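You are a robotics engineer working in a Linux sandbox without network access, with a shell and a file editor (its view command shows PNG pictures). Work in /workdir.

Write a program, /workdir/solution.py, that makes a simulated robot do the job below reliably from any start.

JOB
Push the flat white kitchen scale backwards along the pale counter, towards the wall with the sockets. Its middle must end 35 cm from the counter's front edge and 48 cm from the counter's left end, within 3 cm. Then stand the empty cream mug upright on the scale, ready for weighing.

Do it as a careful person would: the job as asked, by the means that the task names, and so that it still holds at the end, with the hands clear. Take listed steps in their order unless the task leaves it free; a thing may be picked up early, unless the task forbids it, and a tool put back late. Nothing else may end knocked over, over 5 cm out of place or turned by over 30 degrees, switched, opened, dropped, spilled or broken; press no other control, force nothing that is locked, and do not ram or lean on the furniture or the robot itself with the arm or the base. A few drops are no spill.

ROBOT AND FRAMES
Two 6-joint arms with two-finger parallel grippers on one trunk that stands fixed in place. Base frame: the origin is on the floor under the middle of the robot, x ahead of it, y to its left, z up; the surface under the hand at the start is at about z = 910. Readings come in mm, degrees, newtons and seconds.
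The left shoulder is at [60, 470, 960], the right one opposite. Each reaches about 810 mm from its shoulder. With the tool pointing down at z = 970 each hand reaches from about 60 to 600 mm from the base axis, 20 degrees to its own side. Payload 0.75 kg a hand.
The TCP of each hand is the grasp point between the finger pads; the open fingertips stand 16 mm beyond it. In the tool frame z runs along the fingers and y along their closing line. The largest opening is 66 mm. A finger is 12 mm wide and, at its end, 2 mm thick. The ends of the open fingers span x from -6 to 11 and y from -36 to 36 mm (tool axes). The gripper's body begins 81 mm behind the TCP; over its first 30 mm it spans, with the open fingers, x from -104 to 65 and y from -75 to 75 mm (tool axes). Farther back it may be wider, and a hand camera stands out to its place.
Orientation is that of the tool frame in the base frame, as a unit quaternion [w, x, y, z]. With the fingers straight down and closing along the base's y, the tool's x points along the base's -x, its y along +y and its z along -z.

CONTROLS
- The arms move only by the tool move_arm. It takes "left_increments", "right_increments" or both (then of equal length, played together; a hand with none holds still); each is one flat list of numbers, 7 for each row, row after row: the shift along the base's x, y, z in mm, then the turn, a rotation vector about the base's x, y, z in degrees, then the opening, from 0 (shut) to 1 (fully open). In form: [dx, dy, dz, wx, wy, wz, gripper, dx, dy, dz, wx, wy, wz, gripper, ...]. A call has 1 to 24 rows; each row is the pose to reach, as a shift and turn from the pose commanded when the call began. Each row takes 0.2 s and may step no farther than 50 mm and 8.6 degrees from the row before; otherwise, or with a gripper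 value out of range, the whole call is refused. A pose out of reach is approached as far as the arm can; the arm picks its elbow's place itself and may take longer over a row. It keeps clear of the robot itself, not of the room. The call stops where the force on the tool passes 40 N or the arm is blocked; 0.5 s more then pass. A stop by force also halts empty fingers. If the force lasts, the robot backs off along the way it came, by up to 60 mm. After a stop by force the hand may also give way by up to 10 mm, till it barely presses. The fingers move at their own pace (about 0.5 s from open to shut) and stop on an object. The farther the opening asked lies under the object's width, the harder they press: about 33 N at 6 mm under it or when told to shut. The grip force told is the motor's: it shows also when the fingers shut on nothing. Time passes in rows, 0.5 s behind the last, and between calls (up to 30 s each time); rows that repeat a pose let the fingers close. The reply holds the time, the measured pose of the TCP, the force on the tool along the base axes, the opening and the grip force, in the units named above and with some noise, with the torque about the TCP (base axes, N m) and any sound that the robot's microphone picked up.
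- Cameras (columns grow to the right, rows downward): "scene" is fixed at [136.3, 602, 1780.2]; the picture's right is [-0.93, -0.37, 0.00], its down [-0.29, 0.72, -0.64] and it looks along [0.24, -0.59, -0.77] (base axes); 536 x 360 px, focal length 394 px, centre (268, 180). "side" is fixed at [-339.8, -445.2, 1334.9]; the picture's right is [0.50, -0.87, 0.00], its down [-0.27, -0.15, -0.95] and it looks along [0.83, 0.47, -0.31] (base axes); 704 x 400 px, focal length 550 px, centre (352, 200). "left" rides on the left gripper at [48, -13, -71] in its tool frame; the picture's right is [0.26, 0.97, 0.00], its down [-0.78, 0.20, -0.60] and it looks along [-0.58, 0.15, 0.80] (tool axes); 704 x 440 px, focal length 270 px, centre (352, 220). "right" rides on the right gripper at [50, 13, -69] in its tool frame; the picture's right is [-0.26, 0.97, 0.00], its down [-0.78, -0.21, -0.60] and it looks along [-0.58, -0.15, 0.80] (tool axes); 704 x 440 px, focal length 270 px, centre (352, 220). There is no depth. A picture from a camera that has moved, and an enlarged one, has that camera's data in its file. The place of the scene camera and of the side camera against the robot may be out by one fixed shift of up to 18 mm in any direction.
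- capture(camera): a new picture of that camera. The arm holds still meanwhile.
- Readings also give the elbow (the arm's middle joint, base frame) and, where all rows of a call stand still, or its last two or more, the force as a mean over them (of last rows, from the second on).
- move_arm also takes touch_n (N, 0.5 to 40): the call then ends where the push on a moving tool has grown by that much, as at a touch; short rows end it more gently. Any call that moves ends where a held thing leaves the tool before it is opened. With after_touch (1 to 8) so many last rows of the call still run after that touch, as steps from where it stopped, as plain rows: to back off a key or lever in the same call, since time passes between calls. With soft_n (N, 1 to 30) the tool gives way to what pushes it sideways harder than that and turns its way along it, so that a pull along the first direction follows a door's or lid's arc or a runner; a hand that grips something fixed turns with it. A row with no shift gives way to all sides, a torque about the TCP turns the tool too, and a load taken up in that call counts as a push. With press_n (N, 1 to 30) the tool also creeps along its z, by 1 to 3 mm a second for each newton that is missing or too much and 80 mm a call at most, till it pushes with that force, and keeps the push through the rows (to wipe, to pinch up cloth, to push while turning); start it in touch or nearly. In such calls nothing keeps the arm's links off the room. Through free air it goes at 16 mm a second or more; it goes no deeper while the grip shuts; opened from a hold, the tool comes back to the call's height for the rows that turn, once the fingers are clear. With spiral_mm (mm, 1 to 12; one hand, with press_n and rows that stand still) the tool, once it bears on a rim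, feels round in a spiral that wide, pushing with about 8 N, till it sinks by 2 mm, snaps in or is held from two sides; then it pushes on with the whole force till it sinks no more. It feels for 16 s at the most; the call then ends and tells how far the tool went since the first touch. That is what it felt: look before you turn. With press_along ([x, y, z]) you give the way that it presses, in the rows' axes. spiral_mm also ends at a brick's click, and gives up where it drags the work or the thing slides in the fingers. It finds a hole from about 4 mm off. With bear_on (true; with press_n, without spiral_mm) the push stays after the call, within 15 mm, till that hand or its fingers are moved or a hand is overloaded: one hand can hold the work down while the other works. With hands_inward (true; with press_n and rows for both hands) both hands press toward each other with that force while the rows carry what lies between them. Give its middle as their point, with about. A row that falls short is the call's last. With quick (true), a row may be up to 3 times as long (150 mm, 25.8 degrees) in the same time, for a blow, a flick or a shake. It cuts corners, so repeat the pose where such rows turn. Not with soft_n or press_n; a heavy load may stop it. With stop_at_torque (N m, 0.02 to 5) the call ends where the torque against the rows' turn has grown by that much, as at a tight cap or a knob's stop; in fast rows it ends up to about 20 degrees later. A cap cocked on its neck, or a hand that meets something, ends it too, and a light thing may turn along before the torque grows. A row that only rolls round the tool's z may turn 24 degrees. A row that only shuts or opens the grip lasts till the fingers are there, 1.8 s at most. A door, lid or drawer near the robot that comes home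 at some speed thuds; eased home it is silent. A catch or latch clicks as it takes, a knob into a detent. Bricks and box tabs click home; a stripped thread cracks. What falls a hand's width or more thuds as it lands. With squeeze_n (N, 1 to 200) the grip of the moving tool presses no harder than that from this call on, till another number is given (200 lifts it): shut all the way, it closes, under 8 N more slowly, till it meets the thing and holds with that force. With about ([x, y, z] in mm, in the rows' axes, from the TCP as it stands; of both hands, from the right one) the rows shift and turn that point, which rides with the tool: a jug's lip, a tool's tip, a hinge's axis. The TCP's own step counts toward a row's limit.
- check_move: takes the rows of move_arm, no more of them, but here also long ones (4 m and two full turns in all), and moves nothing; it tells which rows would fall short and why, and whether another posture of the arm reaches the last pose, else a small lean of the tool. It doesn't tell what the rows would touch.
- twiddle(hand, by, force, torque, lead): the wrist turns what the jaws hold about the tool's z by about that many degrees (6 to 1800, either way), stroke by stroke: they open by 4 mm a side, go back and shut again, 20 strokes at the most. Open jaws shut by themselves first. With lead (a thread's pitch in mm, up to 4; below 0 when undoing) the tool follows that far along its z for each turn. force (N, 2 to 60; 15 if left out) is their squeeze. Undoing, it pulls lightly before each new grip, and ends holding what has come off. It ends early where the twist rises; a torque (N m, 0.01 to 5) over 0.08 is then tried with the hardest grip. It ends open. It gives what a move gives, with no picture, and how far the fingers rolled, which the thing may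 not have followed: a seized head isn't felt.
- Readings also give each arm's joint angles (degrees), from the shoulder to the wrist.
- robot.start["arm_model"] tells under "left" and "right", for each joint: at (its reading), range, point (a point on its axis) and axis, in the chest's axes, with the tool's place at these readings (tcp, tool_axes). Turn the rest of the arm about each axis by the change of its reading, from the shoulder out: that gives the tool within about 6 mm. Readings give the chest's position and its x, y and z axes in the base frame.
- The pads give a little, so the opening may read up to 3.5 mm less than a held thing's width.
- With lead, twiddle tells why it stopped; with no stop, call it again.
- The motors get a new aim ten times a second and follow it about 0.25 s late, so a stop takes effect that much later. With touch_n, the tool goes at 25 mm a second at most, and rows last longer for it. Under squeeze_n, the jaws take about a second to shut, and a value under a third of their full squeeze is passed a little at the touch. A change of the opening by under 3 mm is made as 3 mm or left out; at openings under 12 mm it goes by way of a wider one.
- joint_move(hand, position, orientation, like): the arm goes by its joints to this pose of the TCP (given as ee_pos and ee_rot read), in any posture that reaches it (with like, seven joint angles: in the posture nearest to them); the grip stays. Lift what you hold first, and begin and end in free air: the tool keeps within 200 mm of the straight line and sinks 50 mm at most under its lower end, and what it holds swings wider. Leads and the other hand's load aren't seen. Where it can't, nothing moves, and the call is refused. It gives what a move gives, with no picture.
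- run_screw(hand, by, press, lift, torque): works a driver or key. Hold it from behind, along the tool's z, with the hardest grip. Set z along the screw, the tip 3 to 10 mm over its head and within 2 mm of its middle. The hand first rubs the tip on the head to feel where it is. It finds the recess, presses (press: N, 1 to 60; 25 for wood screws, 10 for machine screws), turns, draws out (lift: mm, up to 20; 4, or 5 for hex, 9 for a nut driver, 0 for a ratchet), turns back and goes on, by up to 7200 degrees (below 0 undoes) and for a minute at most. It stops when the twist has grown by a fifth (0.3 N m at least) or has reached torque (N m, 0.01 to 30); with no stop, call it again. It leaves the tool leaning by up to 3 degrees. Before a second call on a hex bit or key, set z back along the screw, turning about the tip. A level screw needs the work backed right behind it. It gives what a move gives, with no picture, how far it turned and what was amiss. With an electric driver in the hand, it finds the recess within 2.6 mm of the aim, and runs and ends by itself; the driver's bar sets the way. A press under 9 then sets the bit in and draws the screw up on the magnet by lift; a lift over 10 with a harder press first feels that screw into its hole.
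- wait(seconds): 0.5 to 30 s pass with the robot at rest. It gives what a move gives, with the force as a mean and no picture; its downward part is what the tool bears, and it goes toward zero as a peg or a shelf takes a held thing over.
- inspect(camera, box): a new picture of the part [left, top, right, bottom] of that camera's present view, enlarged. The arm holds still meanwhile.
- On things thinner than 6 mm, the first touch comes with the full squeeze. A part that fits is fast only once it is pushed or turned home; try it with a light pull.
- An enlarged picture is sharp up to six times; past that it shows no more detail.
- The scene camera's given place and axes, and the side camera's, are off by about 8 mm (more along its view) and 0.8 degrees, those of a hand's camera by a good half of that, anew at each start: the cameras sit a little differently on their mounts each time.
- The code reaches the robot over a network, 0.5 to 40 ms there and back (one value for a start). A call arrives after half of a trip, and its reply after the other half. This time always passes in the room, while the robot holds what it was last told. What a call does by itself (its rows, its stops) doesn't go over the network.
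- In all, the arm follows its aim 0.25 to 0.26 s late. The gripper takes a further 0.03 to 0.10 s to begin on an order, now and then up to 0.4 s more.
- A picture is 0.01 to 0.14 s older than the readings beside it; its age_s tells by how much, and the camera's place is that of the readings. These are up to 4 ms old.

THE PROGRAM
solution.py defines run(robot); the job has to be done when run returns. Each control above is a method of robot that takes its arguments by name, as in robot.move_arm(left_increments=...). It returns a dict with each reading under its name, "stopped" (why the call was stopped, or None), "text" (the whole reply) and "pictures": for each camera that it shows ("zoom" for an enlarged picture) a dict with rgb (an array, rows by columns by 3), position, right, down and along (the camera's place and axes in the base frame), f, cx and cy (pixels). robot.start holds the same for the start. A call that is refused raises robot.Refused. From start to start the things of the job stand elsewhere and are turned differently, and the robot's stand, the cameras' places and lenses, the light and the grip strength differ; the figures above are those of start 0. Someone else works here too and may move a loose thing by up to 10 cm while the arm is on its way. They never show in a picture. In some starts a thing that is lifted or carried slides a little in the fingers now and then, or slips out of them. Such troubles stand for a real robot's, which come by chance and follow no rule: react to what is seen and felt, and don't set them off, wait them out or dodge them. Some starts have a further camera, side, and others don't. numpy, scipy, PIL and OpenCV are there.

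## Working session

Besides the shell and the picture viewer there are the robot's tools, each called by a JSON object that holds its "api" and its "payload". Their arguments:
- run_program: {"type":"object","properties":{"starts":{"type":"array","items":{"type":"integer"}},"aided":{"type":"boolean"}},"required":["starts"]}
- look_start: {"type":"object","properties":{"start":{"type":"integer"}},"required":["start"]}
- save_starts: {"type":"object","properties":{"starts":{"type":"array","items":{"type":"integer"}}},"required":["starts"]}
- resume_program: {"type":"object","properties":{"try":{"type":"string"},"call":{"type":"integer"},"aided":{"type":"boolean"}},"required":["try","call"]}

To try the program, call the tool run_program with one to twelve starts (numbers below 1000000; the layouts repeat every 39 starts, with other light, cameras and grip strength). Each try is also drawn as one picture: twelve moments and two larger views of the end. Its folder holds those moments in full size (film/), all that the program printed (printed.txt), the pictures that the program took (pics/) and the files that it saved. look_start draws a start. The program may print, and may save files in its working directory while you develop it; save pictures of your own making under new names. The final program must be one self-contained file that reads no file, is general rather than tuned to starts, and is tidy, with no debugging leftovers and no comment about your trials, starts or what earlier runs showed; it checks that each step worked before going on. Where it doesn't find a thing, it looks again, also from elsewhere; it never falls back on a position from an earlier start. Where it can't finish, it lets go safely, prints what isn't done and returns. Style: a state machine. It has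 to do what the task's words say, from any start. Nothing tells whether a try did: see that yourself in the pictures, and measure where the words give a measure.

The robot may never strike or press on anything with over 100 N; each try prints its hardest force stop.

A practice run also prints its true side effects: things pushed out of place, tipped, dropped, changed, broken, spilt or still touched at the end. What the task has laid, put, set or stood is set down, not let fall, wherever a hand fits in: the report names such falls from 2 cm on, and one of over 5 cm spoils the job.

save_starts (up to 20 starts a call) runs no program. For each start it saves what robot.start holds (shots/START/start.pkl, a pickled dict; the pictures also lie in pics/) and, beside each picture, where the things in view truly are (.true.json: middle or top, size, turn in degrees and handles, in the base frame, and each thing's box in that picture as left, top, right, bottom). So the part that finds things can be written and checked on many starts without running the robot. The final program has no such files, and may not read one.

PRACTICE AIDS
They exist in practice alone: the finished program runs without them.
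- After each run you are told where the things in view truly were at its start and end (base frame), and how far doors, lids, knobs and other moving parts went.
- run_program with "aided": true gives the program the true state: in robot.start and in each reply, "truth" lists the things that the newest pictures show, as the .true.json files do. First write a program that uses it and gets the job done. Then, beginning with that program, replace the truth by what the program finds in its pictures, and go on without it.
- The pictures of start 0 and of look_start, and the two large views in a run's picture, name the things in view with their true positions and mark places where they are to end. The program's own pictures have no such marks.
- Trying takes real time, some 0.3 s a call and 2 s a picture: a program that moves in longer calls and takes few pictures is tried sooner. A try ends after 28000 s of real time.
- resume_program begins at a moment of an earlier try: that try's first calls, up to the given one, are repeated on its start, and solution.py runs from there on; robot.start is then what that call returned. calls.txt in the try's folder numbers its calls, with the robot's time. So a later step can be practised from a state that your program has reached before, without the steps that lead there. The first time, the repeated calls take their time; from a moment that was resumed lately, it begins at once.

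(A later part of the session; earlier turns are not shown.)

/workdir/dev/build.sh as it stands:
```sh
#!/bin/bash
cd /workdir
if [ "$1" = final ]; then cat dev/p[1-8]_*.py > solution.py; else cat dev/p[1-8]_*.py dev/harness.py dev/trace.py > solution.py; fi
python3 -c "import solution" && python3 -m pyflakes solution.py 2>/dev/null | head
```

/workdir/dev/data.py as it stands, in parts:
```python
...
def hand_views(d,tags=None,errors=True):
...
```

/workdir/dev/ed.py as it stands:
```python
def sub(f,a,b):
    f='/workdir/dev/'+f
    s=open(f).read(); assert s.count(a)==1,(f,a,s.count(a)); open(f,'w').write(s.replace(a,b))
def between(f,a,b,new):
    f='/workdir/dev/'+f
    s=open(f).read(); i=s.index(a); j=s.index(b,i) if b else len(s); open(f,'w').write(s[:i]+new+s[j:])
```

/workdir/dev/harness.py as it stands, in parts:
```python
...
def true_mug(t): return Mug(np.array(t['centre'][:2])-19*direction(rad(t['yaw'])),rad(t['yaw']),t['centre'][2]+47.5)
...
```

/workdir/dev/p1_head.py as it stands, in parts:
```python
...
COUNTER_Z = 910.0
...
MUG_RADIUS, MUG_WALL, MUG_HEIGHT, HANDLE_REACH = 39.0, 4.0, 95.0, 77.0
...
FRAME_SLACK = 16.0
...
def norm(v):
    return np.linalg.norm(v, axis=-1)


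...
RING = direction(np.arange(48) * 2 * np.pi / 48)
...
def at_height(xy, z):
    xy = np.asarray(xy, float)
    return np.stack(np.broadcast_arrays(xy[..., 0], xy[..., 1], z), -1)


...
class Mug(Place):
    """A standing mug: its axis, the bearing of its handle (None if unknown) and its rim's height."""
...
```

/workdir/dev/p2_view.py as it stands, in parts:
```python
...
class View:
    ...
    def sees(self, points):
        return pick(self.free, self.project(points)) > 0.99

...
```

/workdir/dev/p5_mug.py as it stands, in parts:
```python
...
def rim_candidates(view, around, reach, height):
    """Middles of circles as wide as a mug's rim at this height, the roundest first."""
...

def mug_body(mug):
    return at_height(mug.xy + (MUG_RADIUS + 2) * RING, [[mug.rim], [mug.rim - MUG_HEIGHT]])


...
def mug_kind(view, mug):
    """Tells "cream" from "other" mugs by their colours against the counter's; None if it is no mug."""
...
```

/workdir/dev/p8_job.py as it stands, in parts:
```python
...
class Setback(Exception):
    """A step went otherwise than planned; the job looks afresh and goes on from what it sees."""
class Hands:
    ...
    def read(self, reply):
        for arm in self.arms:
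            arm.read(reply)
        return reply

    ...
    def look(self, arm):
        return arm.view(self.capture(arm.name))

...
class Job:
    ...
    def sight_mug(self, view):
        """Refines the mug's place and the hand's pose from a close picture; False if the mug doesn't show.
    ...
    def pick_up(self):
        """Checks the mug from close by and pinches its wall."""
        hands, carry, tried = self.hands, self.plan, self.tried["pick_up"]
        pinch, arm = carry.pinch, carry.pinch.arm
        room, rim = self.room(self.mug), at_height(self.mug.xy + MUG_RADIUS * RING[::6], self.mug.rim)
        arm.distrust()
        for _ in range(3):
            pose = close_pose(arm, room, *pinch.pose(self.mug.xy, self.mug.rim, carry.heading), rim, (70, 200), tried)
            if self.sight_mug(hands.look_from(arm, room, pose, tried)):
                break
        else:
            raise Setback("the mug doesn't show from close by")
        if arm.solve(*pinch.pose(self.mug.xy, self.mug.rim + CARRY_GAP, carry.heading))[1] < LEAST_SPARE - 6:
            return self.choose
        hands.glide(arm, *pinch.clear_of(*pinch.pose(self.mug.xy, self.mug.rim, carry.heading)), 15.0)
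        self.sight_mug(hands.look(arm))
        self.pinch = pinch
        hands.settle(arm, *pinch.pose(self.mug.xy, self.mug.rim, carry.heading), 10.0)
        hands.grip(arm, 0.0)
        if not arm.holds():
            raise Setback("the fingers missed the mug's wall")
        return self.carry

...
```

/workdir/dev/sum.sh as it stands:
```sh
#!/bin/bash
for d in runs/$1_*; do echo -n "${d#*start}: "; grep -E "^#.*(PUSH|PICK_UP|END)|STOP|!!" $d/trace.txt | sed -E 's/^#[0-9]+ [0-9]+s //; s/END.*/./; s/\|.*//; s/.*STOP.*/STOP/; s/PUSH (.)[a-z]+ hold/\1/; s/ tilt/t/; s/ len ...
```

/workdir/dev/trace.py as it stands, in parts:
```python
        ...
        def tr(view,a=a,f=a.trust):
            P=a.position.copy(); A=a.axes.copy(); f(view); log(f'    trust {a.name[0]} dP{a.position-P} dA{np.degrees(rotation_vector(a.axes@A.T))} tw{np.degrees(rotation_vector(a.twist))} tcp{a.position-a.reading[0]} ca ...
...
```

```bash
cd /workdir && dev/sum.sh 028; for d in runs/028_*; do echo "$d: $(grep -E "cover|CARRY" $d/trace.txt | sed -E 's/.*CARRY.*/||/; s/ *cover ([0-9]+) hang ([-0-9]+) z ([0-9.]+) t([0-9.]+)/\1:h\2,t\4/' | tr '\n' ' ')"; done; grep -B6 -A6 STOP runs/028_start40/trace.txt | cut -c1-200; grep -B16 -A3 "missed" runs/028_start56/trace.txt | cut -c1-200
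```

```text
22: l54t0L230^ Push l0t18L77 Push [l t39] . 
40: [l t6] l-66t24L85 Push l-54t42L51 Push r0t18L90 Push [l t6] [r t39] STOP . 
46: r0t18L59^ Push r48t18L164 Push [r t36] . 
52: [l t6] l-54t30L93 Push r0t18L109 Push [l t6] [r t42] . 
56: r30t42L72 Push <the scale isn't before the fingers> r30t42L72 Push [l t45] <the fingers missed the mug's wall> [l t48] . 
80: l-48t30L126 Push <the scale isn't before the fingers> r0t18L164^ Push r30t18L44 Push [l t6] [r t36] . 
85: r0t18L57^ Push r48t18L104 Push r42t18L71 Push [r t39] . 
86: r-30t18L165^ Push r0t18L96 Push [l t15] [r t36] . 
92: l0t18L184^ Push <the scale isn't before the fingers> r42t36L192 Push r42t36L66 Push [l t45] . 
95: r30t42L73 Push [l t45] <the mug slipped out> [l t48] . 
runs/028_start22: || 31:h49,t2 31:h51,t1 31:h50,t2 31:h50,t2 31:h50,t2 31:h50,t2 30:h50,t3 30:h49,t3 
runs/028_start40: || 12:h33,t1 12:h34,t0 12:h33,t0 12:h33,t1 || 6:h36,t0 7:h37,t2 6:h37,t2 6:h37,t2 6:h37,t2 6:h37,t2 || 32:h44,t2 28:h48,t6 28:h47,t6 28:h47,t6 10:h60,t5 11:h60,t4 11:h60,t4 11:h61,t4 11:h61,t4 11:h61,t4 12:h61,t4 
runs/028_start46: || 38:h32,t1 34:h36,t4 34:h37,t4 34:h36,t4 34:h37,t3 34:h37,t3 34:h38,t3 34:h38,t3 34:h38,t3 34:h38,t2 34:h39,t2 
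runs/028_start52: || 8:h36,t0 9:h38,t2 16:h53,t10 6:h50,t3 || 10:h38,t0 6:h45,t2 5:h50,t3 2:h55,t3 2:h56,t3 || 41:h32,t4 42:h32,t4 42:h32,t4 41:h31,t5 42:h32,t5 42:h31,t5 42:h30,t6 42:h31,t6 42:h30,t6 42:h30,t7 41:h30,t6 
runs/028_start56: || 31:h46,t1 3:h60,t4 2:h62,t4 1:h61,t4 1:h62,t5 1:h63,t5 1:h62,t5 1:h63,t6 1:h64,t6 1:h64,t6 
runs/028_start80: || 5:h40,t1 7:h42,t2 7:h42,t3 8:h41,t2 || 34:h43,t1 17:h56,t2 17:h55,t1 17:h55,t2 17:h56,t2 17:h55,t2 17:h55,t3 17:h54,t2 17:h55,t2 17:h55,t2 17:h54,t3 
runs/028_start85: || 34:h38,t1 34:h39,t1 34:h38,t0 34:h40,t1 34:h40,t0 34:h40,t1 34:h40,t0 34:h41,t0 34:h41,t1 30:h43,t2 29:h43,t2 29:h44,t2 
runs/028_start86: || 22:h35,t0 22:h35,t0 23:h35,t1 22:h36,t0 || 28:h42,t1 28:h42,t1 28:h42,t1 25:h43,t2 26:h42,t2 25:h43,t2 26:h43,t2 26:h43,t2 25:h43,t2 26:h42,t2 
runs/028_start92: || 32:h49,t1 22:h51,t5 22:h51,t6 24:h50,t6 27:h50,t6 24:h48,t7 24:h48,t6 24:h47,t7 24:h45,t7 
runs/028_start95: || 28:h44,t1 5:h60,t4 11:h69,t8 10:h70,t8 12:h70,t8 10:h71,t8 6:h71,t8 || 37:h43,t0 36:h45,t0 36:h44,t1 37:h46,t1 36:h47,t1 31:h47,t4 31:h48,t4 
    cover 11 hang 61 z 945.0 t4
  #196 mv r at[ 587.5  -88.4 1050.7] err[ 1.7 -1.1 -0.2] F[-29.6 -18.  -13.6] w3.9  
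  #197 pic right |TS[ 626. -123.]2 d[7.8 1.9]0.2 TM[ 620.6 -106.9] z945.0 t4 d[-26.2   0.4]-13
    cover 12 hang 61 z 945.0 t4
  #198 mv r at[ 600.3  -96.6 1050.1] err[-0.3  0.9 -0.4] F[-20.6 -11.6 -10. ] w3.9  
#198 291s SET_DOWN |TS[ 626. -123.]2 d[7.8 1.9]0.2 TM[ 632.7 -116.2] z944.0 t4 d[-16.5  -5.9]-12
  #199 mv r at[ 598.8  -97.8 1032.9] err[-1.8 -0.3  4.9] F[-29.3 -17.4 -13.9] w3.9  STOP stopped in row 3 (right hand): the force on the tool passed its limit 
  #200 mv r at[ 603.8  -98.1 1031. ] err[ 3.2 -0.6 11. ] F[30.6 18.2  7.8] w3.9  
  #201 mv r at[ 603.3  -97.7 1030.6] err[ 2.7 -0.2 18.6] F[26.5 15.3 10.4] w3.9 BIG sag[ 0.4 -1.8  0.3 -1.2 -1.   0.4] 
  #202 mv r at[ 605.4  -97.7 1036.7] err[2.1 0.  6.1] F[ -8.9  -6.8 -13.3] w3.9  
  #204 mv r at[ 604.2 -102.  1098.5] err[ 2.7  1.2 15.4] F[-10.3  -4.6 -11.5] w65.8 BIG sag[ 0.4 -1.8  0.3 -1.2 -1.   0.4] 
#204 300s SURVEY |TS[ 626. -123.]2 d[7.8 1.9]0.2 TM[ 647.  -112.8] z928.0 t0 d[-23.4 -14.5]-16
  #208 pic left |TS[ 626. -123.]2 d[7.8 1.9]0.2 TM[ 647.  -112.8] z928.0 t0 d[-23.4 -14.5]-16
  #64 mv r at[500.  -19.5 980.2] err[0.2 0.4 0.7] F[14.9 17.9 -0.8] w65.9  
#64 94s SURVEY |TS[634.  68.]-1 d[-9. -4.]1.1 TM[301.5 230.5] z910.0 t0 d[ 7. -9.]-3
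  #68 pic left |TS[634.  68.]-1 d[-9. -4.]1.1 TM[301.5 230.5] z910.0 t0 d[ 7. -9.]-3
    trust l dP[ 0.   0.  -1.1] dA[-1.5  2.8  0. ] tw[-1.5  2.8  0. ] tcp[ 0.   0.  -1.1] calTrue
    trust l dP[-0.   0.   1.1] dA[-0.   0.2  1.8] tw[-1.6  3.   1.8] tcp[-0.   0.   0.1] calTrue
#68 105s FIND_MUG |TS[634.  68.]-1 d[ 4.1 -0.6]0.1 TM[301.5 230.5] z910.0 t0 d[ 7. -9.]-3
  #70 pic left |TS[634.  68.]-1 d[ 4.1 -0.6]0.1 TM[301.5 230.5] z910.0 t0 d[ 7. -9.]-3
#70 110s CHOOSE miss[-8.1  4.4] others[array([482.5, 452.6])] lit121 |TS[634.  68.]-1 d[ 4.1 -0.6]0.1 TM[301.5 230.5] z910.0 t0 d[  4.  -13.3]3
#70 110s PICK_UP left s1 t45 h30 turn-48 to[624.6  76.8]1023.0 |TS[634.  68.]-1 d[ 4.1 -0.6]0.1 TM[301.5 230.5] z910.0 t0 d[  4.  -13.3]3
  #71 mv l at[ 266.   195.7 1069. ] err[-3.8  5.5 -6.7] F[ 0.3 -1.5  6.4] w65.9  
  #72 mv l at[ 269.9  189.1 1070.2] err[ 0.1 -1.1  0.1] F[-2.3 12.1 -4.5] w65.9  
  #73 pic left |TS[634.  68.]-1 d[ 4.1 -0.6]0.1 TM[301.5 230.5] z910.0 t0 d[  4.  -13.3]3
    trust l dP[ 0.   0.  -4.9] dA[-1.5  0.8  0. ] tw[-1.5  0.8  0. ] tcp[ 0.   0.  -4.9] calTrue
  #74 mv l at[ 279.6  251.8 1042.7] err[-0.1  3.   1.1] F[  3.4 -12.    0.3] w65.9  
  #75 pic left |TS[634.  68.]-1 d[ 4.1 -0.6]0.1 TM[337.9 173.1] z910.0 t0 d[-37.7  44.8]5
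  #76 mv l at[289.2 255.  999.8] err[0.8 1.2 0.2] F[-1.2 -1.8  6.4] w65.9  
  !! Setback("the fingers missed the mug's wall")
#77 127s RECOVER |TS[634.  68.]-1 d[ 4.1 -0.6]0.1 TM[337.9 173.1] z910.0 t0 d[-37.7  44.8]5
#79 131s FIND_MUG |TS[634.  68.]-1 d[ 4.1 -0.6]0.1 TM[337.9 173.1] z910.0 t0 d[-37.7  44.8]5
  #82 pic left |TS[634.  68.]-1 d[ 4.1 -0.6]0.1 TM[337.9 173.1] z910.0 t0 d[-37.7  44.8]5
```

```bash
cd /workdir && cat dev/data.py; cat dev/show.py; python3 dev/show.py 2 1 028_start56:73,75
```

```text
import pickle,glob,json,sys,time
sys.path.insert(0,'dev')
exec(''.join(open(f).read() for f in sorted(glob.glob('dev/p[1-7]_*.py'))+['dev/harness.py']))
def hand_views(d,tags=None,errors=True):
    L=pickle.load(open(d+'/log.pkl','rb')); s=L[0][2]
    arms={n:Arm(n,s) for n in('left','right')}
    truth={}; tag=None; n=-1
    for name,k,r in L:
        if name=='mark':
            tag=k['tag']
            for x,e in k.get('errors',{}).items():
                if errors and isinstance(e,tuple): arms[x].shift,arms[x].twist=e
        else: n+=1
        if 'left_ee_pos' in r:
            for a in arms.values(): a.read(r)
        note_truth(truth,r)
        if name=='capture' and k['camera'] in arms:
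            a=arms[k['camera']]; p=r['pictures'][a.name]; v=a.view(p); a.n=n
            if tags is not None and tag not in tags: continue
            yield tag,a,v,np.ascontiguousarray(p['rgb']).copy(),dict(truth)
def draw(im,v,P,c,closed=False):
    u=v.project(P); cv2.polylines(im,[np.clip(u*16,-1e6,1e6).astype(np.int32)],closed,c,1,cv2.LINE_AA,4)
def label(im,t): cv2.putText(im,t,(4,22),0,0.7,(255,255,0),2); return im
def sheet(ims,cols,f=1.0,out='v/a.png'):
    ims=list(ims)
    while len(ims)%cols: ims.append(ims[0]*0)
    im=np.vstack([np.hstack(ims[i:i+cols]) for i in range(0,len(ims),cols)])[...,::-1]
    cv2.imwrite(out,cv2.resize(im,None,fx=f,fy=f,interpolation=cv2.INTER_AREA))
# show.py cols scale run:call,call ...
import sys,pickle,cv2,numpy as np
ims=[]
for a in sys.argv[3:]:
    d,ns=a.split(':'); L=[x for x in pickle.load(open(f'runs/{d}/log.pkl','rb')) if x[0]!='mark']
    for n in ns.split(','):
        im=np.ascontiguousarray(list(L[int(n)][2]['pictures'].values())[0]['rgb'][...,::-1]); im=cv2.resize(im,(704,440))
        cv2.putText(im,f'{d} {n}',(4,24),0,0.8,(0,255,255),2); ims.append(im)
c=int(sys.argv[1]); f=float(sys.argv[2])
while len(ims)%c: ims.append(ims[0]*0)
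cv2.imwrite('v/a.png',cv2.resize(np.vstack([np.hstack(ims[i:i+c]) for i in range(0,len(ims),c)]),None,fx=f,fy=f,interpolation=cv2.INTER_AREA))
```

View /workdir/v/a.png

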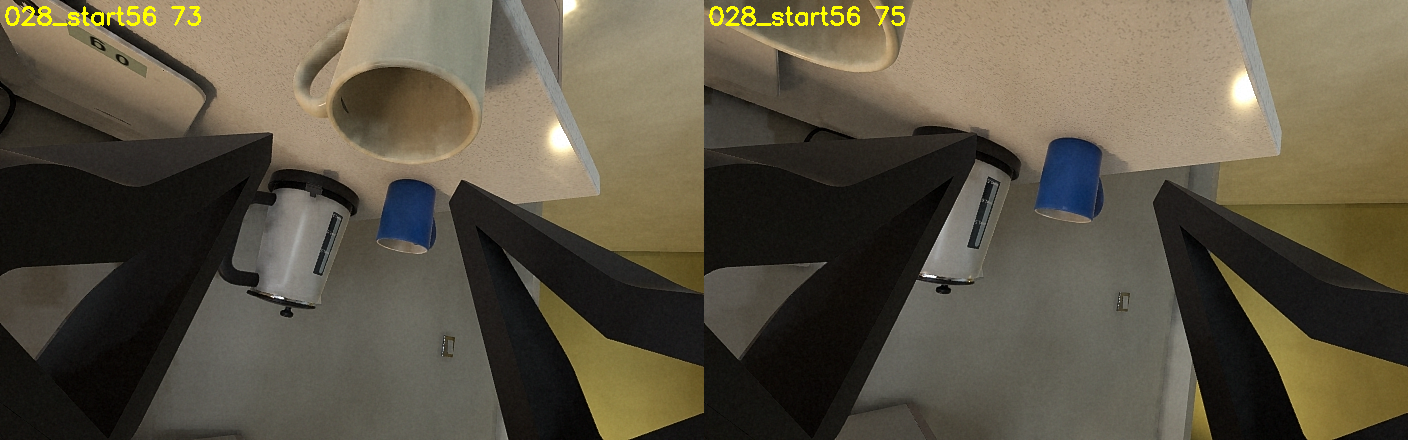

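```bash
cd /workdir && cat > dev/t76.py <<'EOF'
exec(open('dev/data.py').read())
import re
from multiprocessing import Pool
def one(d):
    out=[]
    try: tr=open(d+'/trace.txt').read().splitlines()
    except Exception: return out
    # second looks: last pic of a PICK_UP state preceded by a trust
    want={}; st=None; trusted=False
    for i,l in enumerate(tr):
        m=re.match(r'#(\d+) \d+s (\w+)',l)
        if m: st=m[2]; trusted=False
        if st=='PICK_UP':
            m=re.match(r'  #(\d+) pic .*TM\[(.*?)\].* d\[(.*?)\]',l)
            if m and trusted: want[int(m[1])]=(np.array(m[2].split(),float)+np.array(m[3].split(),float),tr[i+1].strip()[:5])
            if l.startswith('    trust'): trusted=True
    for tag,a,v,rgb,T in hand_views(d,('pick_up',)):
        if a.n in want:
            xy,nxt=want[a.n]; M=true_mug(T['cream']); rim=COUNTER_Z+MUG_HEIGHT+(18 if M.rim>1015 else 0)
            c=[(s,norm(p-xy)) for s,p in rim_candidates(v,xy,(130,130),rim)]
            near=max([s for s,e in c if e<12],default=0)
            m=Mug(xy,None,rim)
            out.append((d[5:],a.n,nxt,round(float(norm(M.xy-xy))),round(float(near),2),mug_kind(v,m),round(float(v.sees(at_height(xy+37*RING,rim)).mean()),2)))
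    return out
R=sum(Pool(8).map(one,sorted(sum([glob.glob(f'runs/{r}_*') for r in sys.argv[1:]],[]))),[])
print(len(R),'ok',sum(r[2]=='trust' for r in R))
print('ok near scores',np.percentile([r[4] for r in R if r[2]=='trust'],[0,5,50]))
for r in R:
    if r[2]!='trust': print(r)
EOF
python3 dev/t76.py 013 014 015 016 017 018 019 022 028
```

```text
138 ok 119
ok near scores [0.  0.  0.7]
('013_start40', 16, '!! Se', 59, 0.0, None, 1.0)
('013_start52', 18, '!! Se', 90, 0.0, None, 0.83)
('013_start56', 46, '#47 m', 9, 0.69, 'cream', 0.67)
('013_start56', 136, '#137 ', 11, 0.66, None, 0.62)
('013_start57', 117, '!! Se', 95, 0.0, None, 0.71)
('014_start47', 123, '!! Se', 73, 0.0, None, 0.85)
('014_start56', 68, '#69 m', 15, 0.66, None, 0.62)
('015_start80', 13, '!! Se', 55, 0.0, None, 0.85)
('015_start80', 143, '#144 ', 11, 0.75, 'cream', 0.85)
('017_start88', 137, '#138 ', 10, 0.63, None, 0.6)
('018_start118', 15, '#16 m', 2, 0.76, 'cream', 0.88)
('018_start119', 86, '!! Se', 101, 0.0, None, 0.85)
('018_start95', 57, '#58 m', 14, 0.69, None, 0.62)
('022_start40', 15, '#16 m', 63, 0.0, None, 0.77)
('022_start85', 115, '#116 ', 79, 0.0, None, 0.96)
('022_start95', 27, '#28 m', 14, 0.74, None, 0.62)
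('028_start56', 75, '#76 m', 59, 0.0, None, 0.62)
('028_start56', 91, '#92 m', 14, 0.63, None, 0.62)
('028_start95', 49, '#50 m', 12, 0.72, None, 0.62)
```

```bash
cd /workdir && sed -i 's/rim_candidates(v,xy,(130,130),rim)/rim_candidates(v,xy,(30,30),rim)/; s/if e<12\]/if e<16]/; s/if r\[2\]!=.trust.: print/if r[2]!="trust" or r[4]<0.55: print/' dev/t76.py && python3 dev/t76.py 013 014 015 016 017 018 019 022 028
```

```text
138 ok 119
ok near scores [0.  0.3 0.7]
('013_start40', 16, '!! Se', 59, 0.21, None, 1.0)
('013_start46', 89, 'trust', 11, 0.53, None, 0.92)
('013_start52', 18, '!! Se', 90, 0.0, None, 0.83)
('013_start53', 106, 'trust', 3, 0.0, 'cream', 0.77)
('013_start56', 46, '#47 m', 9, 0.69, 'cream', 0.67)
('013_start56', 136, '#137 ', 11, 0.66, None, 0.62)
('013_start57', 117, '!! Se', 95, 0.0, None, 0.71)
('014_start42', 105, 'trust', 9, 0.51, None, 0.96)
('014_start43', 96, 'trust', 6, 0.44, 'cream', 1.0)
('014_start47', 123, '!! Se', 73, 0.0, None, 0.85)
('014_start47', 134, 'trust', 5, 0.0, 'cream', 0.73)
('014_start56', 68, '#69 m', 15, 0.66, None, 0.62)
('014_start58', 91, 'trust', 7, 0.49, 'cream', 1.0)
('015_start78', 120, 'trust', 6, 0.47, None, 0.98)
('015_start80', 13, '!! Se', 55, 0.0, None, 0.85)
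('015_start80', 143, '#144 ', 11, 0.75, 'cream', 0.85)
('015_start86', 180, 'trust', 5, 0.46, 'cream', 0.71)
('015_start86', 197, 'trust', 9, 0.36, 'cream', 0.69)
('015_start97', 124, 'trust', 7, 0.43, 'cream', 1.0)
('016_start81', 94, 'trust', 10, 0.49, 'cream', 1.0)
('017_start79', 18, 'trust', 7, 0.48, None, 1.0)
('017_start79', 211, 'trust', 9, 0.24, None, 1.0)
('017_start81', 94, 'trust', 10, 0.48, 'cream', 1.0)
('017_start88', 137, '#138 ', 10, 0.63, None, 0.6)
('018_start118', 15, '#16 m', 2, 0.76, 'cream', 0.88)
('018_start119', 86, '!! Se', 101, 0.0, None, 0.85)
('018_start121', 92, 'trust', 6, 0.49, 'cream', 1.0)
('018_start122', 87, 'trust', 7, 0.5, 'cream', 1.0)
('018_start92', 101, 'trust', 8, 0.0, None, 0.67)
('018_start95', 57, '#58 m', 14, 0.69, None, 0.62)
('022_start108', 49, 'trust', 2, 0.52, None, 0.73)
('022_start139', 88, 'trust', 6, 0.52, 'cream', 1.0)
('022_start22', 88, 'trust', 7, 0.5, 'cream', 1.0)
('022_start40', 15, '#16 m', 63, 0.0, None, 0.77)
('022_start40', 225, 'trust', 5, 0.41, None, 1.0)
('022_start46', 113, 'trust', 7, 0.52, None, 0.92)
('022_start85', 115, '#116 ', 79, 0.28, None, 0.96)
('022_start86', 129, 'trust', 6, 0.51, 'cream', 0.67)
('022_start92', 91, 'trust', 3, 0.0, None, 0.62)
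('022_start95', 27, '#28 m', 14, 0.74, None, 0.62)
('028_start22', 88, 'trust', 5, 0.48, 'cream', 1.0)
('028_start46', 86, 'trust', 8, 0.53, 'cream', 0.92)
('028_start56', 75, '#76 m', 59, 0.0, None, 0.62)
('028_start56', 91, '#92 m', 14, 0.63, None, 0.62)
('028_start86', 126, 'trust', 6, 0.53, 'cream', 0.69)
('028_start92', 108, 'trust', 2, 0.0, None, 0.65)
('028_start95', 49, '#50 m', 12, 0.72, None, 0.62)
```

```bash
cd /workdir && cat > /tmp/e2.py <<'EOF'
import sys; sys.path.insert(0,'/workdir/dev')
from ed import *
sub('p5_mug.py','''def mug_body(mug):''','''def shows_rim(view, mug):
    """Whether a rim shows where the mug should stand, even if too little of the mug does to refine its place."""
    return any(score > 0.4 and norm(xy - mug.xy) < FRAME_SLACK
               for score, xy in rim_candidates(view, mug.xy, (30, 30), mug.rim))


def mug_body(mug):''')
sub('p8_job.py','''        self.sight_mug(hands.look(arm))
''','''        view = hands.look(arm)
        if not (self.sight_mug(view) or shows_rim(view, self.mug)):
            raise Setback("the mug isn't under the fingers")
''')
EOF
python3 /tmp/e2.py && dev/build.sh && cat dev/p3_scale.py dev/p4_corner.py
```

```text
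# ---------------------------------------------------------------- finding the scale

def scale_outline(count=48, margin=0.0):
    ring = direction((np.arange(count) + 0.5) * 2 * np.pi / count)
    return np.sign(ring) * (SCALE_HALF - SCALE_CORNER_RADIUS) + (SCALE_CORNER_RADIUS + margin) * ring


def from_scale(scale, xy):
    return norm(np.maximum(np.abs(scale.inward(xy)) - SCALE_HALF, 0))


def scale_print(local, softness, digits_half=15.0):
    """How dark and how green the scale's top is at these points of it."""
    def box(middle, half):
        return np.prod(1 / (1 + np.exp(np.clip((np.abs(local - middle) - half) / softness, -30, 30))), -1)

    def disc(middle, radius):
        return 1 / (1 + np.exp(np.clip((norm(local - middle) - radius) / softness, -30, 30)))

    display, digits = box(DISPLAY, DISPLAY_HALF), box(DISPLAY, [7.0, digits_half])
    dark = (0.35 * display + 0.4 * digits + 1.2 * disc(BUTTON, BUTTON_RADIUS) - 0.5 * disc(BUTTON, 3.5)
            + 0.35 * box(LOGO, LOGO_HALF))
    return dark.astype(np.float32), display.astype(np.float32)


def correlate(image, template):
    return cv2.matchTemplate(np.ascontiguousarray(image, np.float32), template, cv2.TM_CCOEFF_NORMED)


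def scale_candidates(view, around, reach):
    """Likely places of the scale with their scores, by its green display with the dark button beside it."""
    step, middle = 2.5, DISPLAY + [0.0, -17.0]
    smooth = blur(view.tone, 0.7)
    cells = around + grid(span(reach[0], step), span(reach[1], step))
    pixels = view.project(at_height(cells, SCALE_Z))
    free = (pick(view.free, pixels) > 0.99).astype(np.float32)
    greenness = green(pick(smooth, pixels)) * free
    greenness = free * (blur(greenness, 3) / (blur(free, 3) + 1e-3) - blur(greenness, 16) / (blur(free, 16) + 1e-3))
    peaks = np.argwhere((greenness == cv2.dilate(greenness, np.ones((15, 15)))) & (greenness > 0.005))
    dark, display = scale_print(middle + grid(span(17.5, step), span(55, step)), 1.0)
    window = middle + grid(span(17.5 + 10, step), span(55 + 25, step)) - DISPLAY
    yaws = rad(np.arange(-180, 180, 6))
    found = []
    for peak in sorted(map(tuple, peaks), key=lambda p: -greenness[p])[:25]:
        points = cells[peak] + np.einsum("kij,abj->kabi", turn(2, yaws)[:, :2, :2], window)
        tones = pick(smooth, view.project(at_height(points, SCALE_Z)))
        scores = np.array([correlate(-grey(t), dark) + correlate(green(t), display) for t in tones]) / 2
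        k, i, j = np.unravel_index(np.argmax(scores), scores.shape)
        offset = (np.array([i, j]) - (np.array(scores.shape[1:]) - 1) / 2) * step
        found.append((scores[k, i, j], Place(Place(cells[peak], yaws[k]).outward(offset - DISPLAY), yaws[k])))
    return sorted(found, key=lambda f: -f[0])


# Marks on the scale's top: middle, height, half size of the patch round it, blur for matching.
SCALE_MARKS = {"left end": (DISPLAY + [0, 28], SCALE_Z, (17, 9), 1.0),
               "right end": (DISPLAY - [0, 26], SCALE_Z, (17, 7.5), 1.0),
               "button": (BUTTON, SCALE_Z + 1.8, (13, 13), 1.0),
               "logo": (LOGO, SCALE_Z, (9, 30), 2.0)}


def mark_point(scale, name):
    return at_height(scale.outward(SCALE_MARKS[name][0]), SCALE_MARKS[name][1])


def match_mark(view, scale, name, reach, least=0.6):
    """The point at which one of the scale's marks shows, within reach mm of its expected place; or None."""
    middle, height, half, smoothing = SCALE_MARKS[name]
    step, size = 0.5, view.pixel_size(mark_point(scale, name))
    window = middle + grid(span(half[0] + reach, step), span(half[1] + reach, step))
    pixels = view.project(at_height(scale.outward(window), height))
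    patch = middle + grid(span(half[0], step), span(half[1], step))
    image = blur(-grey(pick(view.tone, pixels)), smoothing)
    templates = [scale_print(patch, max(0.35, 0.55 * size), digits_half)[0] for digits_half in (15.0, 25.0)]
    scores = max((correlate(image, template) for template in templates), key=np.max)
    covered = (pick(view.free, pixels) < 0.99).astype(np.float32)
    scores[cv2.matchTemplate(covered, np.ones(patch.shape[:2], np.float32), cv2.TM_CCORR) > 0.5] = -1
    i, j = np.unravel_index(np.argmax(scores), scores.shape)
    if not (0 < i < len(scores) - 1 and 0 < j < len(scores[0]) - 1 and scores[i, j] > least):
        return None
    cell = np.array([i + peak_offset(*scores[i - 1:i + 2, j]), j + peak_offset(*scores[i, j - 1:j + 2])])
    return at_height(scale.outward(middle + (cell - (np.array(scores.shape) - 1) / 2) * step), height)


def scale_drift(view, scale, reach):
    """How far the scale's button, or else its green display, lies from where it should.

    None if it isn't within reach of there; zero if the picture covers neither place."""
    button = match_mark(view, scale, "button", reach, 0.7)
    if button is not None:
        return (button - mark_point(scale, "button"))[:2]
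    patch, offsets, window = (grid(span(x, 1), span(y, 1))
                              for x, y in (DISPLAY_HALF + 5, (reach, reach), DISPLAY_HALF + 5 + reach))
    pixels = view.project(at_height(scale.outward(DISPLAY + window), SCALE_Z))
    free = (pick(view.free, pixels) > 0.99).astype(np.float32)
    tint = green(pick(blur(view.tone, 1.0), pixels)) * free
    inside = (np.abs(patch) <= DISPLAY_HALF).all(-1).astype(np.float32)
    (within, covered), (around, rim) = ([cv2.matchTemplate(image, part, cv2.TM_CCORR) for image in (tint, free)]
                                        for part in (inside, 1 - inside))
    if covered[reach, reach] < 0.55 * inside.sum():
        return None if view.sees(mark_point(scale, "button") + at_height(22 * RING, 0.0)).all() else np.zeros(2)
    score = within / np.maximum(covered, 0.5 * inside.sum()) - around / np.maximum(rim, 1)
    offset = offsets[np.unravel_index(np.argmax(score), score.shape)]
    return scale.outward(offset) - scale.xy if score.max() > 0.015 and np.abs(offset).max() < reach else None


def mark_errors(view, scale, marks):
    noise = 0.45 + 0.05 / abs(view.pixel_size(at_height(scale.xy, SCALE_Z)))
    return np.concatenate([view.project(mark_point(scale, name)) - pixel for name, pixel in marks.items()]) / noise


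def looks_like_scale(view, scale):
    """Whether the display's place is green for its shade, as no shadow is, and the button's place dark."""
    parts = (DISPLAY + grid(span(9, 1.5), span(26, 2)), DISPLAY + grid([-18.0, 18.0, 24.0, 30.0], span(40, 4)),
             BUTTON + 6.5 * RING)
    display, beside, button = (view.tones(at_height(scale.outward(part), SCALE_Z)) for part in parts)
    if min(len(display), len(beside)) < 5:
        return False
    white = np.median(grey(beside))
    shade = max(white - np.percentile(grey(display), 70), 0)
    return (np.median(green(display)) - np.median(green(beside)) > 0.012 + 0.05 * shade
            and (len(button) < 5 or white - np.median(grey(button)) > 0.3))


def fit_scale(view, scale, nod):
    """Refines the scale's place and the camera's height and tilt together, from a first guess of how the camera nods.

    Gives the fit's merit, the corrected view, the place and the pixels of the marks that were found; or None."""
    def unpack(p):
        return view.corrected(p[3] * UP, [p[4], p[5], 0.0]), Place(p[:2], p[2])

    twist = nod * unit(np.cross(UP, mark_point(scale, "button") - view.position))
    rays = (at_height(scale.outward([DISPLAY, BUTTON]), SCALE_Z) - view.position) @ rotation(twist).T
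    eye = view.corrected(0.0, twist).position
    display, button = eye[:2] + rays[:, :2] * (SCALE_Z - eye[2]) / np.minimum(rays[:, 2:], -1.0)
    yaw = bearing(button - display) - bearing(BUTTON - DISPLAY)
    p = np.array([*Place(display, yaw).outward(-DISPLAY), wrap(yaw), 0.0, *twist[:2]])
    found = None
    for reaches in ((9, 9, 9, 0), (3, 3, 3, 45), (2, 2, 2, 3)):
        points = {name: match_mark(*unpack(p), name, reach) for name, reach in zip(SCALE_MARKS, reaches) if reach}
        marks = {name: unpack(p)[0].project(point) for name, point in points.items() if point is not None}
        if len(marks) < 2:
            break
        fit = least_squares(lambda p: np.concatenate([mark_errors(*unpack(p), marks), p[3:] / CAMERA_SLACK]),
                            p, x_scale=[1, 1, 0.01, 1, 0.01, 0.01])
        p = fit.x
        if len(marks) > 2 and fit.cost < 9 and looks_like_scale(*unpack(p)):
            found = len(marks) + 0.5 * ("logo" in marks) - fit.cost / 5, *unpack(p), marks
    return found


def find_scale(view, around, reach):
    """The corrected view, the scale's place and its marks from the best fit in a hand's picture; or None."""
    places = [place for score, place in scale_candidates(view, around, reach)[:3] if score > 0.4]
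    fits = []
    for place, nod in product(places, rad([0, 4, -4, 8, -8])):
        fits += filter(None, [fit_scale(view, place, nod)])
        if fits and fits[-1][0] > len(SCALE_MARKS):
            break
    return max(fits, key=lambda fit: fit[0])[1:] if fits else None


# ---------------------------------------------------------------- finding the counter's corner

def edge_contrast(smooth, pixels, normals):
    """The change of colour across a contour; soft shading counts for little."""
    return steps(smooth, pixels, normals, 1.6) - 0.15 * steps(smooth, pixels, normals, 6.0)


def edge_map(view, smooth, frame, xs, ys, axis):
    """For points of the counter's plane: how surely an edge along one of the frame's axes passes there,
    with plain counter inside it, and whether the point is in sight."""
    pixels, normals = across(view, at_height(frame.outward(grid(xs, ys)), COUNTER_Z), turn(2, frame.yaw)[:, axis])
    seen = (pick(view.free, pixels + 6 * normals) > 0.99) & (pick(view.free, pixels - 14 * normals) > 0.99)
    change, inside = (norm(cv2.blur(step * seen[..., None], (1, 5) if axis == 0 else (5, 1))) for step in
                      (edge_contrast(smooth, pixels, normals), steps(smooth, pixels - 9 * normals, normals, 4.5)))
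    return np.clip((change - 0.025) / 0.05, 0, 1) * np.clip((0.2 - inside) / 0.1, 0, 1) * seen, seen


def share(sure, seen, axis, least):
    return sure.sum(axis) / np.maximum(seen.sum(axis), least)


def find_front(view, smooth, scale):
    """A point and the heading of the counter's front edge: the first long edge in front of the scale."""
    xs, ys, yaws = np.arange(-500.0, -20.0, 2.0), np.arange(-150.0, 400.0, 5.0), rad(span(10, 0.5))
    lines = np.array([share(*edge_map(view, smooth, Place(scale.xy, yaw), xs, ys, 1), 1, 40) for yaw in yaws])
    strong = np.flatnonzero(lines.max(0) > max(0.6, 0.75 * lines.max()))
    if not len(strong):
        return None
    near = slice(max(strong[-1] - 9, 0), strong[-1] + 1)
    k, i = np.unravel_index(np.argmax(blur(lines, 1.0)[:, near]), lines[:, near].shape)
    return Place(Place(scale.xy, yaws[k]).outward([xs[near][i], 0.0]), yaws[k])


def find_corner(view, smooth, front, mugs):
    """Where the front edge ends, to the left of the mugs, and another edge runs back from it; or None."""
    ys = np.arange(150.0, 900.0, 2.0)
    sure, seen = edge_map(view, smooth, front, span(8, 2), ys, 1)
    runs, known = sure.max(0) * seen.all(0), seen.all(0)
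    before = np.array([share(runs[max(j - 45, 0):j], known[max(j - 45, 0):j], 0, 20) for j in range(len(ys))])
    after = np.array([share(runs[j + 5:j + 85], known[j + 5:j + 85], 0, 25) for j in range(len(ys))])
    ends = share(*edge_map(view, smooth, front, np.arange(15.0, 200.0, 5.0), ys, 0), 0, 16)
    score = blur((ends + 0.5 * before - 0.5 * after)[None], 1.0)[0]
    score[ys < max((front.inward(mug.xy)[1] + 15 for mug in mugs), default=0)] = 0
    return Place(front.outward([0.0, ys[np.argmax(score)]]), front.yaw) if score.max() > 0.85 else None


def measure_counter(read, view, scale, marks, mugs):
    """Fits the scale, the counter's two edges and the camera together; the robot faces the counter squarely.

    read is the view as it was taken, view the one corrected by the scale's marks.
    Gives the view, the scale, the corner and how many mm the scale's distance from it may be off; or None."""
    tilt = np.array([view.pivot[2] - read.pivot[2], *rotation_vector(view.axes @ read.axes.T)[:2]])
    view = view.without(at_height(scale.outward(scale_outline(margin=8)), [[COUNTER_Z], [SCALE_Z]]))
    for mug in mugs:
        view = view.without(mug_body(mug))
    smooth = blur(view.tone, 0.8)
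    front = find_front(view, smooth, scale)
    corner = front and find_corner(view, smooth, front, mugs)
    if corner is None:
        return None
    local = np.concatenate([grid([0.0], -np.arange(15.0, 700.0, 8.0))[0],
                            grid(np.arange(20.0, 260.0, 5.0), [0.0])[:, 0]])
    on_front = local[:, 0] == 0
    tangents = np.where(on_front[:, None], [0.0, 1.0, 0.0], [1.0, 0.0, 0.0])

    def unpack(p):
        return view.corrected(p[5] * UP, [p[6], p[7], 0.0]).corrected(0.0, p[8] * UP), Place(p[:2], p[2]), p[3:5]

    def errors(p):
        seen, place, xy = unpack(p)
        misses = weight * ((seen.project(at_height(xy + local, COUNTER_Z)) - edges) * normals).sum(1)
        off_reading = (p[5:8] + tilt) / CAMERA_SLACK
        return np.concatenate([0.5 * np.arctan(misses), mark_errors(seen, place, marks), off_reading])

    squared = Place(view.pivot[:2], corner.yaw)
    p = np.array([*squared.xy + squared.inward(scale.xy), scale.yaw - corner.yaw,
                  *squared.xy + squared.inward(corner.xy), 0.0, 0.0, 0.0, -corner.yaw])
    for reach in (4, 2):
        pixels, normals = across(unpack(p)[0], at_height(p[3:5] + local, COUNTER_Z), tangents)
        edges, strength = nearest_edges(lambda q, n: norm(edge_contrast(smooth, q, n)), pixels, normals, reach)
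        free = pick(view.free, pixels + 5 * normals) * pick(view.free, pixels - 5 * normals) > 0.99
        weight = np.clip((strength - 0.03) / 0.06, 0, 1) * free
        fit = least_squares(errors, p, x_scale=[1, 1, 0.01, 1, 1, 1, 0.01, 0.01, 0.01])
        p = fit.x
    good = (weight > 0.3) & (np.abs(fit.fun[:len(local)]) < 0.4)
    if any(good[part].sum() < max(least, 0.5 * free[part].sum()) for part, least in ((on_front, 20), (~on_front, 10))):
        return None
    spread = np.linalg.inv(fit.jac.T @ fit.jac)
    doubt = np.sqrt(np.trace(spread[:2, :2] + spread[3:5, 3:5] - 2 * spread[:2, 3:5]))
    seen, place, xy = unpack(p)
    return replace(seen, free=read.free), place, xy, doubt
```

{"api": "resume_program", "payload": {"try": "028_start56", "call": 64, "aided": true}}

```text
start 56: the program ran to its end; ended at 213 s after 66 calls; force stops 0; side effects: none; picture: runs/029_start56/film.png
truly, at the start (base frame, mm): kitchen scale middle [559.0, 47.0, 919.0], turned -90.0 degrees; tea counter worktop top [579.0, -200.0, 910.0], turned -90.0 degrees; mug middle [318.0, 221.0, 957.0], turned -30.0 degrees; induction plate heat dial middle [429.0, -760.0, 947.0], turned to 210.0 degrees (shut 210.0, open 0.0); dial middle [380.0, -420.0, 958.0], turned to 0.0 degrees (shut 0.0, open 355.0); induction plate middle [605.0, -680.0, 942.0], turned -90.0 degrees; kitchen timer middle [380.0, -420.0, 927.0], turned -90.0 degrees; kettle switch middle [573.0, 333.0, 948.0], turned to 0.0 degrees (shut 0.0, open 14.0); mug middle [478.0, 468.0, 957.0], turned 90.0 degrees; top tea counter drawer middle [516.0, 238.0, 787.0], slid to 0.0 (shut 0.0, open 475.0); kettle lid middle [671.0, 385.0, 1125.0], turned to -0.0 degrees (shut 0.0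, open 82.0); kettle middle [670.0, 357.0, 1024.0], turned -90.0 degrees
truly, at the end (base frame, mm): kitchen scale middle [634.0, 68.0, 919.0], turned -91.0 degrees; tea counter worktop top [579.0, -200.0, 910.0], turned -90.0 degrees; mug middle [642.0, 73.0, 975.0], turned -92.0 degrees; dial middle [380.0, -420.0, 958.0], turned to 0.0 degrees (shut 0.0, open 355.0); kitchen timer middle [380.0, -420.0, 927.0], turned -90.0 degrees; mug middle [478.0, 468.0, 957.0], turned 90.0 degrees; teaspoon middle [370.0, -250.0, 917.0], turned 90.0 degrees; induction plate heat dial middle [429.0, -760.0, 947.0], turned to 210.0 degrees (shut 210.0, open 0.0); kettle switch middle [573.0, 333.0, 948.0], turned to 0.0 degrees (shut 0.0, open 14.0); electric cooking pot heat dial middle [553.0, -260.0, 962.0], turned to 210.0 degrees (shut 210.0, open 0.0); kettle lid middle [671.0, 385.0, 1125.0], turned to -0.0 degrees (shut 0.0, open 82.0); kettle middle [670.0, 357.0, 1024.0], turned -90.0 degrees; induction plate middle [605.0, -680.0, 942.0], turned -90.0 degrees
truly, parts that move: induction plate heat dial turns from 210 (shut) to 0 (open) degrees: 210 at the start, 210 to 210 on the way, 210 at the end; dial turns from 0 (shut) to 355 (open) degrees: 0 at the start, 0 to 0 on the way, 0 at the end; kettle switch turns from 0 (shut) to 14 (open) degrees: 0 at the start, 0 to 0 on the way, 0 at the end; top tea counter drawer slides from 0 (shut) to 475 (open) mm: 0 at the start, 0 to 0 on the way, 0 at the end; kettle lid turns from 0 (shut) to 82 (open) degrees: -0 at the start, -0 to -0 on the way, -0 at the end; electric cooking pot heat dial turns from 210 (shut) to 0 (open) degrees: 210 at the start, 210 to 210 on the way, 210 at the end; second tea counter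 drawer slides from 0 (shut) to 475 (open) mm: 0 at the start, 0 to 0 on the way, 0 at the end; kitchen scale tare button slides from 0 (shut) to 2 (open) mm: -0 at the start, -0 to -0 on the way, -0 at the end
pick_up: the mug isn't where it was
Done.
```

```bash
cd /workdir && mkdir -p dev/bak029 && cp dev/p[1-8]_*.py dev/bak029/ && dev/build.sh final && awk 'length>120{print FILENAME": "FNR}' solution.py; wc -l solution.py; grep -nE "open\(|pickle|truth|start ?[0-9]|trial|debug|TODO" solution.py; python3 - <<'EOF'
import ast,re
s=open('/workdir/solution.py').read(); t=ast.parse(s)
names=set()
for n in ast.walk(t):
    if isinstance(n,(ast.FunctionDef,ast.ClassDef)): names.add(n.name)
    if isinstance(n,ast.Name) and isinstance(n.ctx,ast.Store): names.add(n.id)
    if isinstance(n,ast.Attribute) and isinstance(n.ctx,ast.Store): names.add(n.attr)
    if isinstance(n,ast.alias): names.add((n.asname or n.name))
    if isinstance(n,ast.arg): names.add(n.arg)
print([n for n in names if len(re.findall(r'\b'+n+r'\b',s))<2])
EOF
grep -n "#" solution.py | grep -v -- "-----"
```

```text
1796 solution.py
[]
21:# The front edge lies about here or somewhat farther off; pictures tell where.
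26:# The front edge is rounded: its middle lies this far behind the outline that shows from above.
31:# The scale's own axes: x from the display to the logo, y to the left, origin in its middle.
42:# Corners of the open finger on the tool's +y side: back root, back tip, front tip, front root.
46:# How far a hand's camera may be from its reading: in height, and tilted about x and y.
48:# How far the places may differ that two postures give for one thing.
334:# Marks on the scale's top: middle, height, half size of the patch round it, blur for matching.
1045:# The fingers' way down to the scale, and away from it: mm ahead of the first touch, mm over the pushing height.
1049:# The scale may veer; a long push leaves this much for one that corrects it.
1175:# The mug is carried low, so that it stays upright if it slips out.
1468:        # A picture that makes no sense can also show as an error in the numerics.
```

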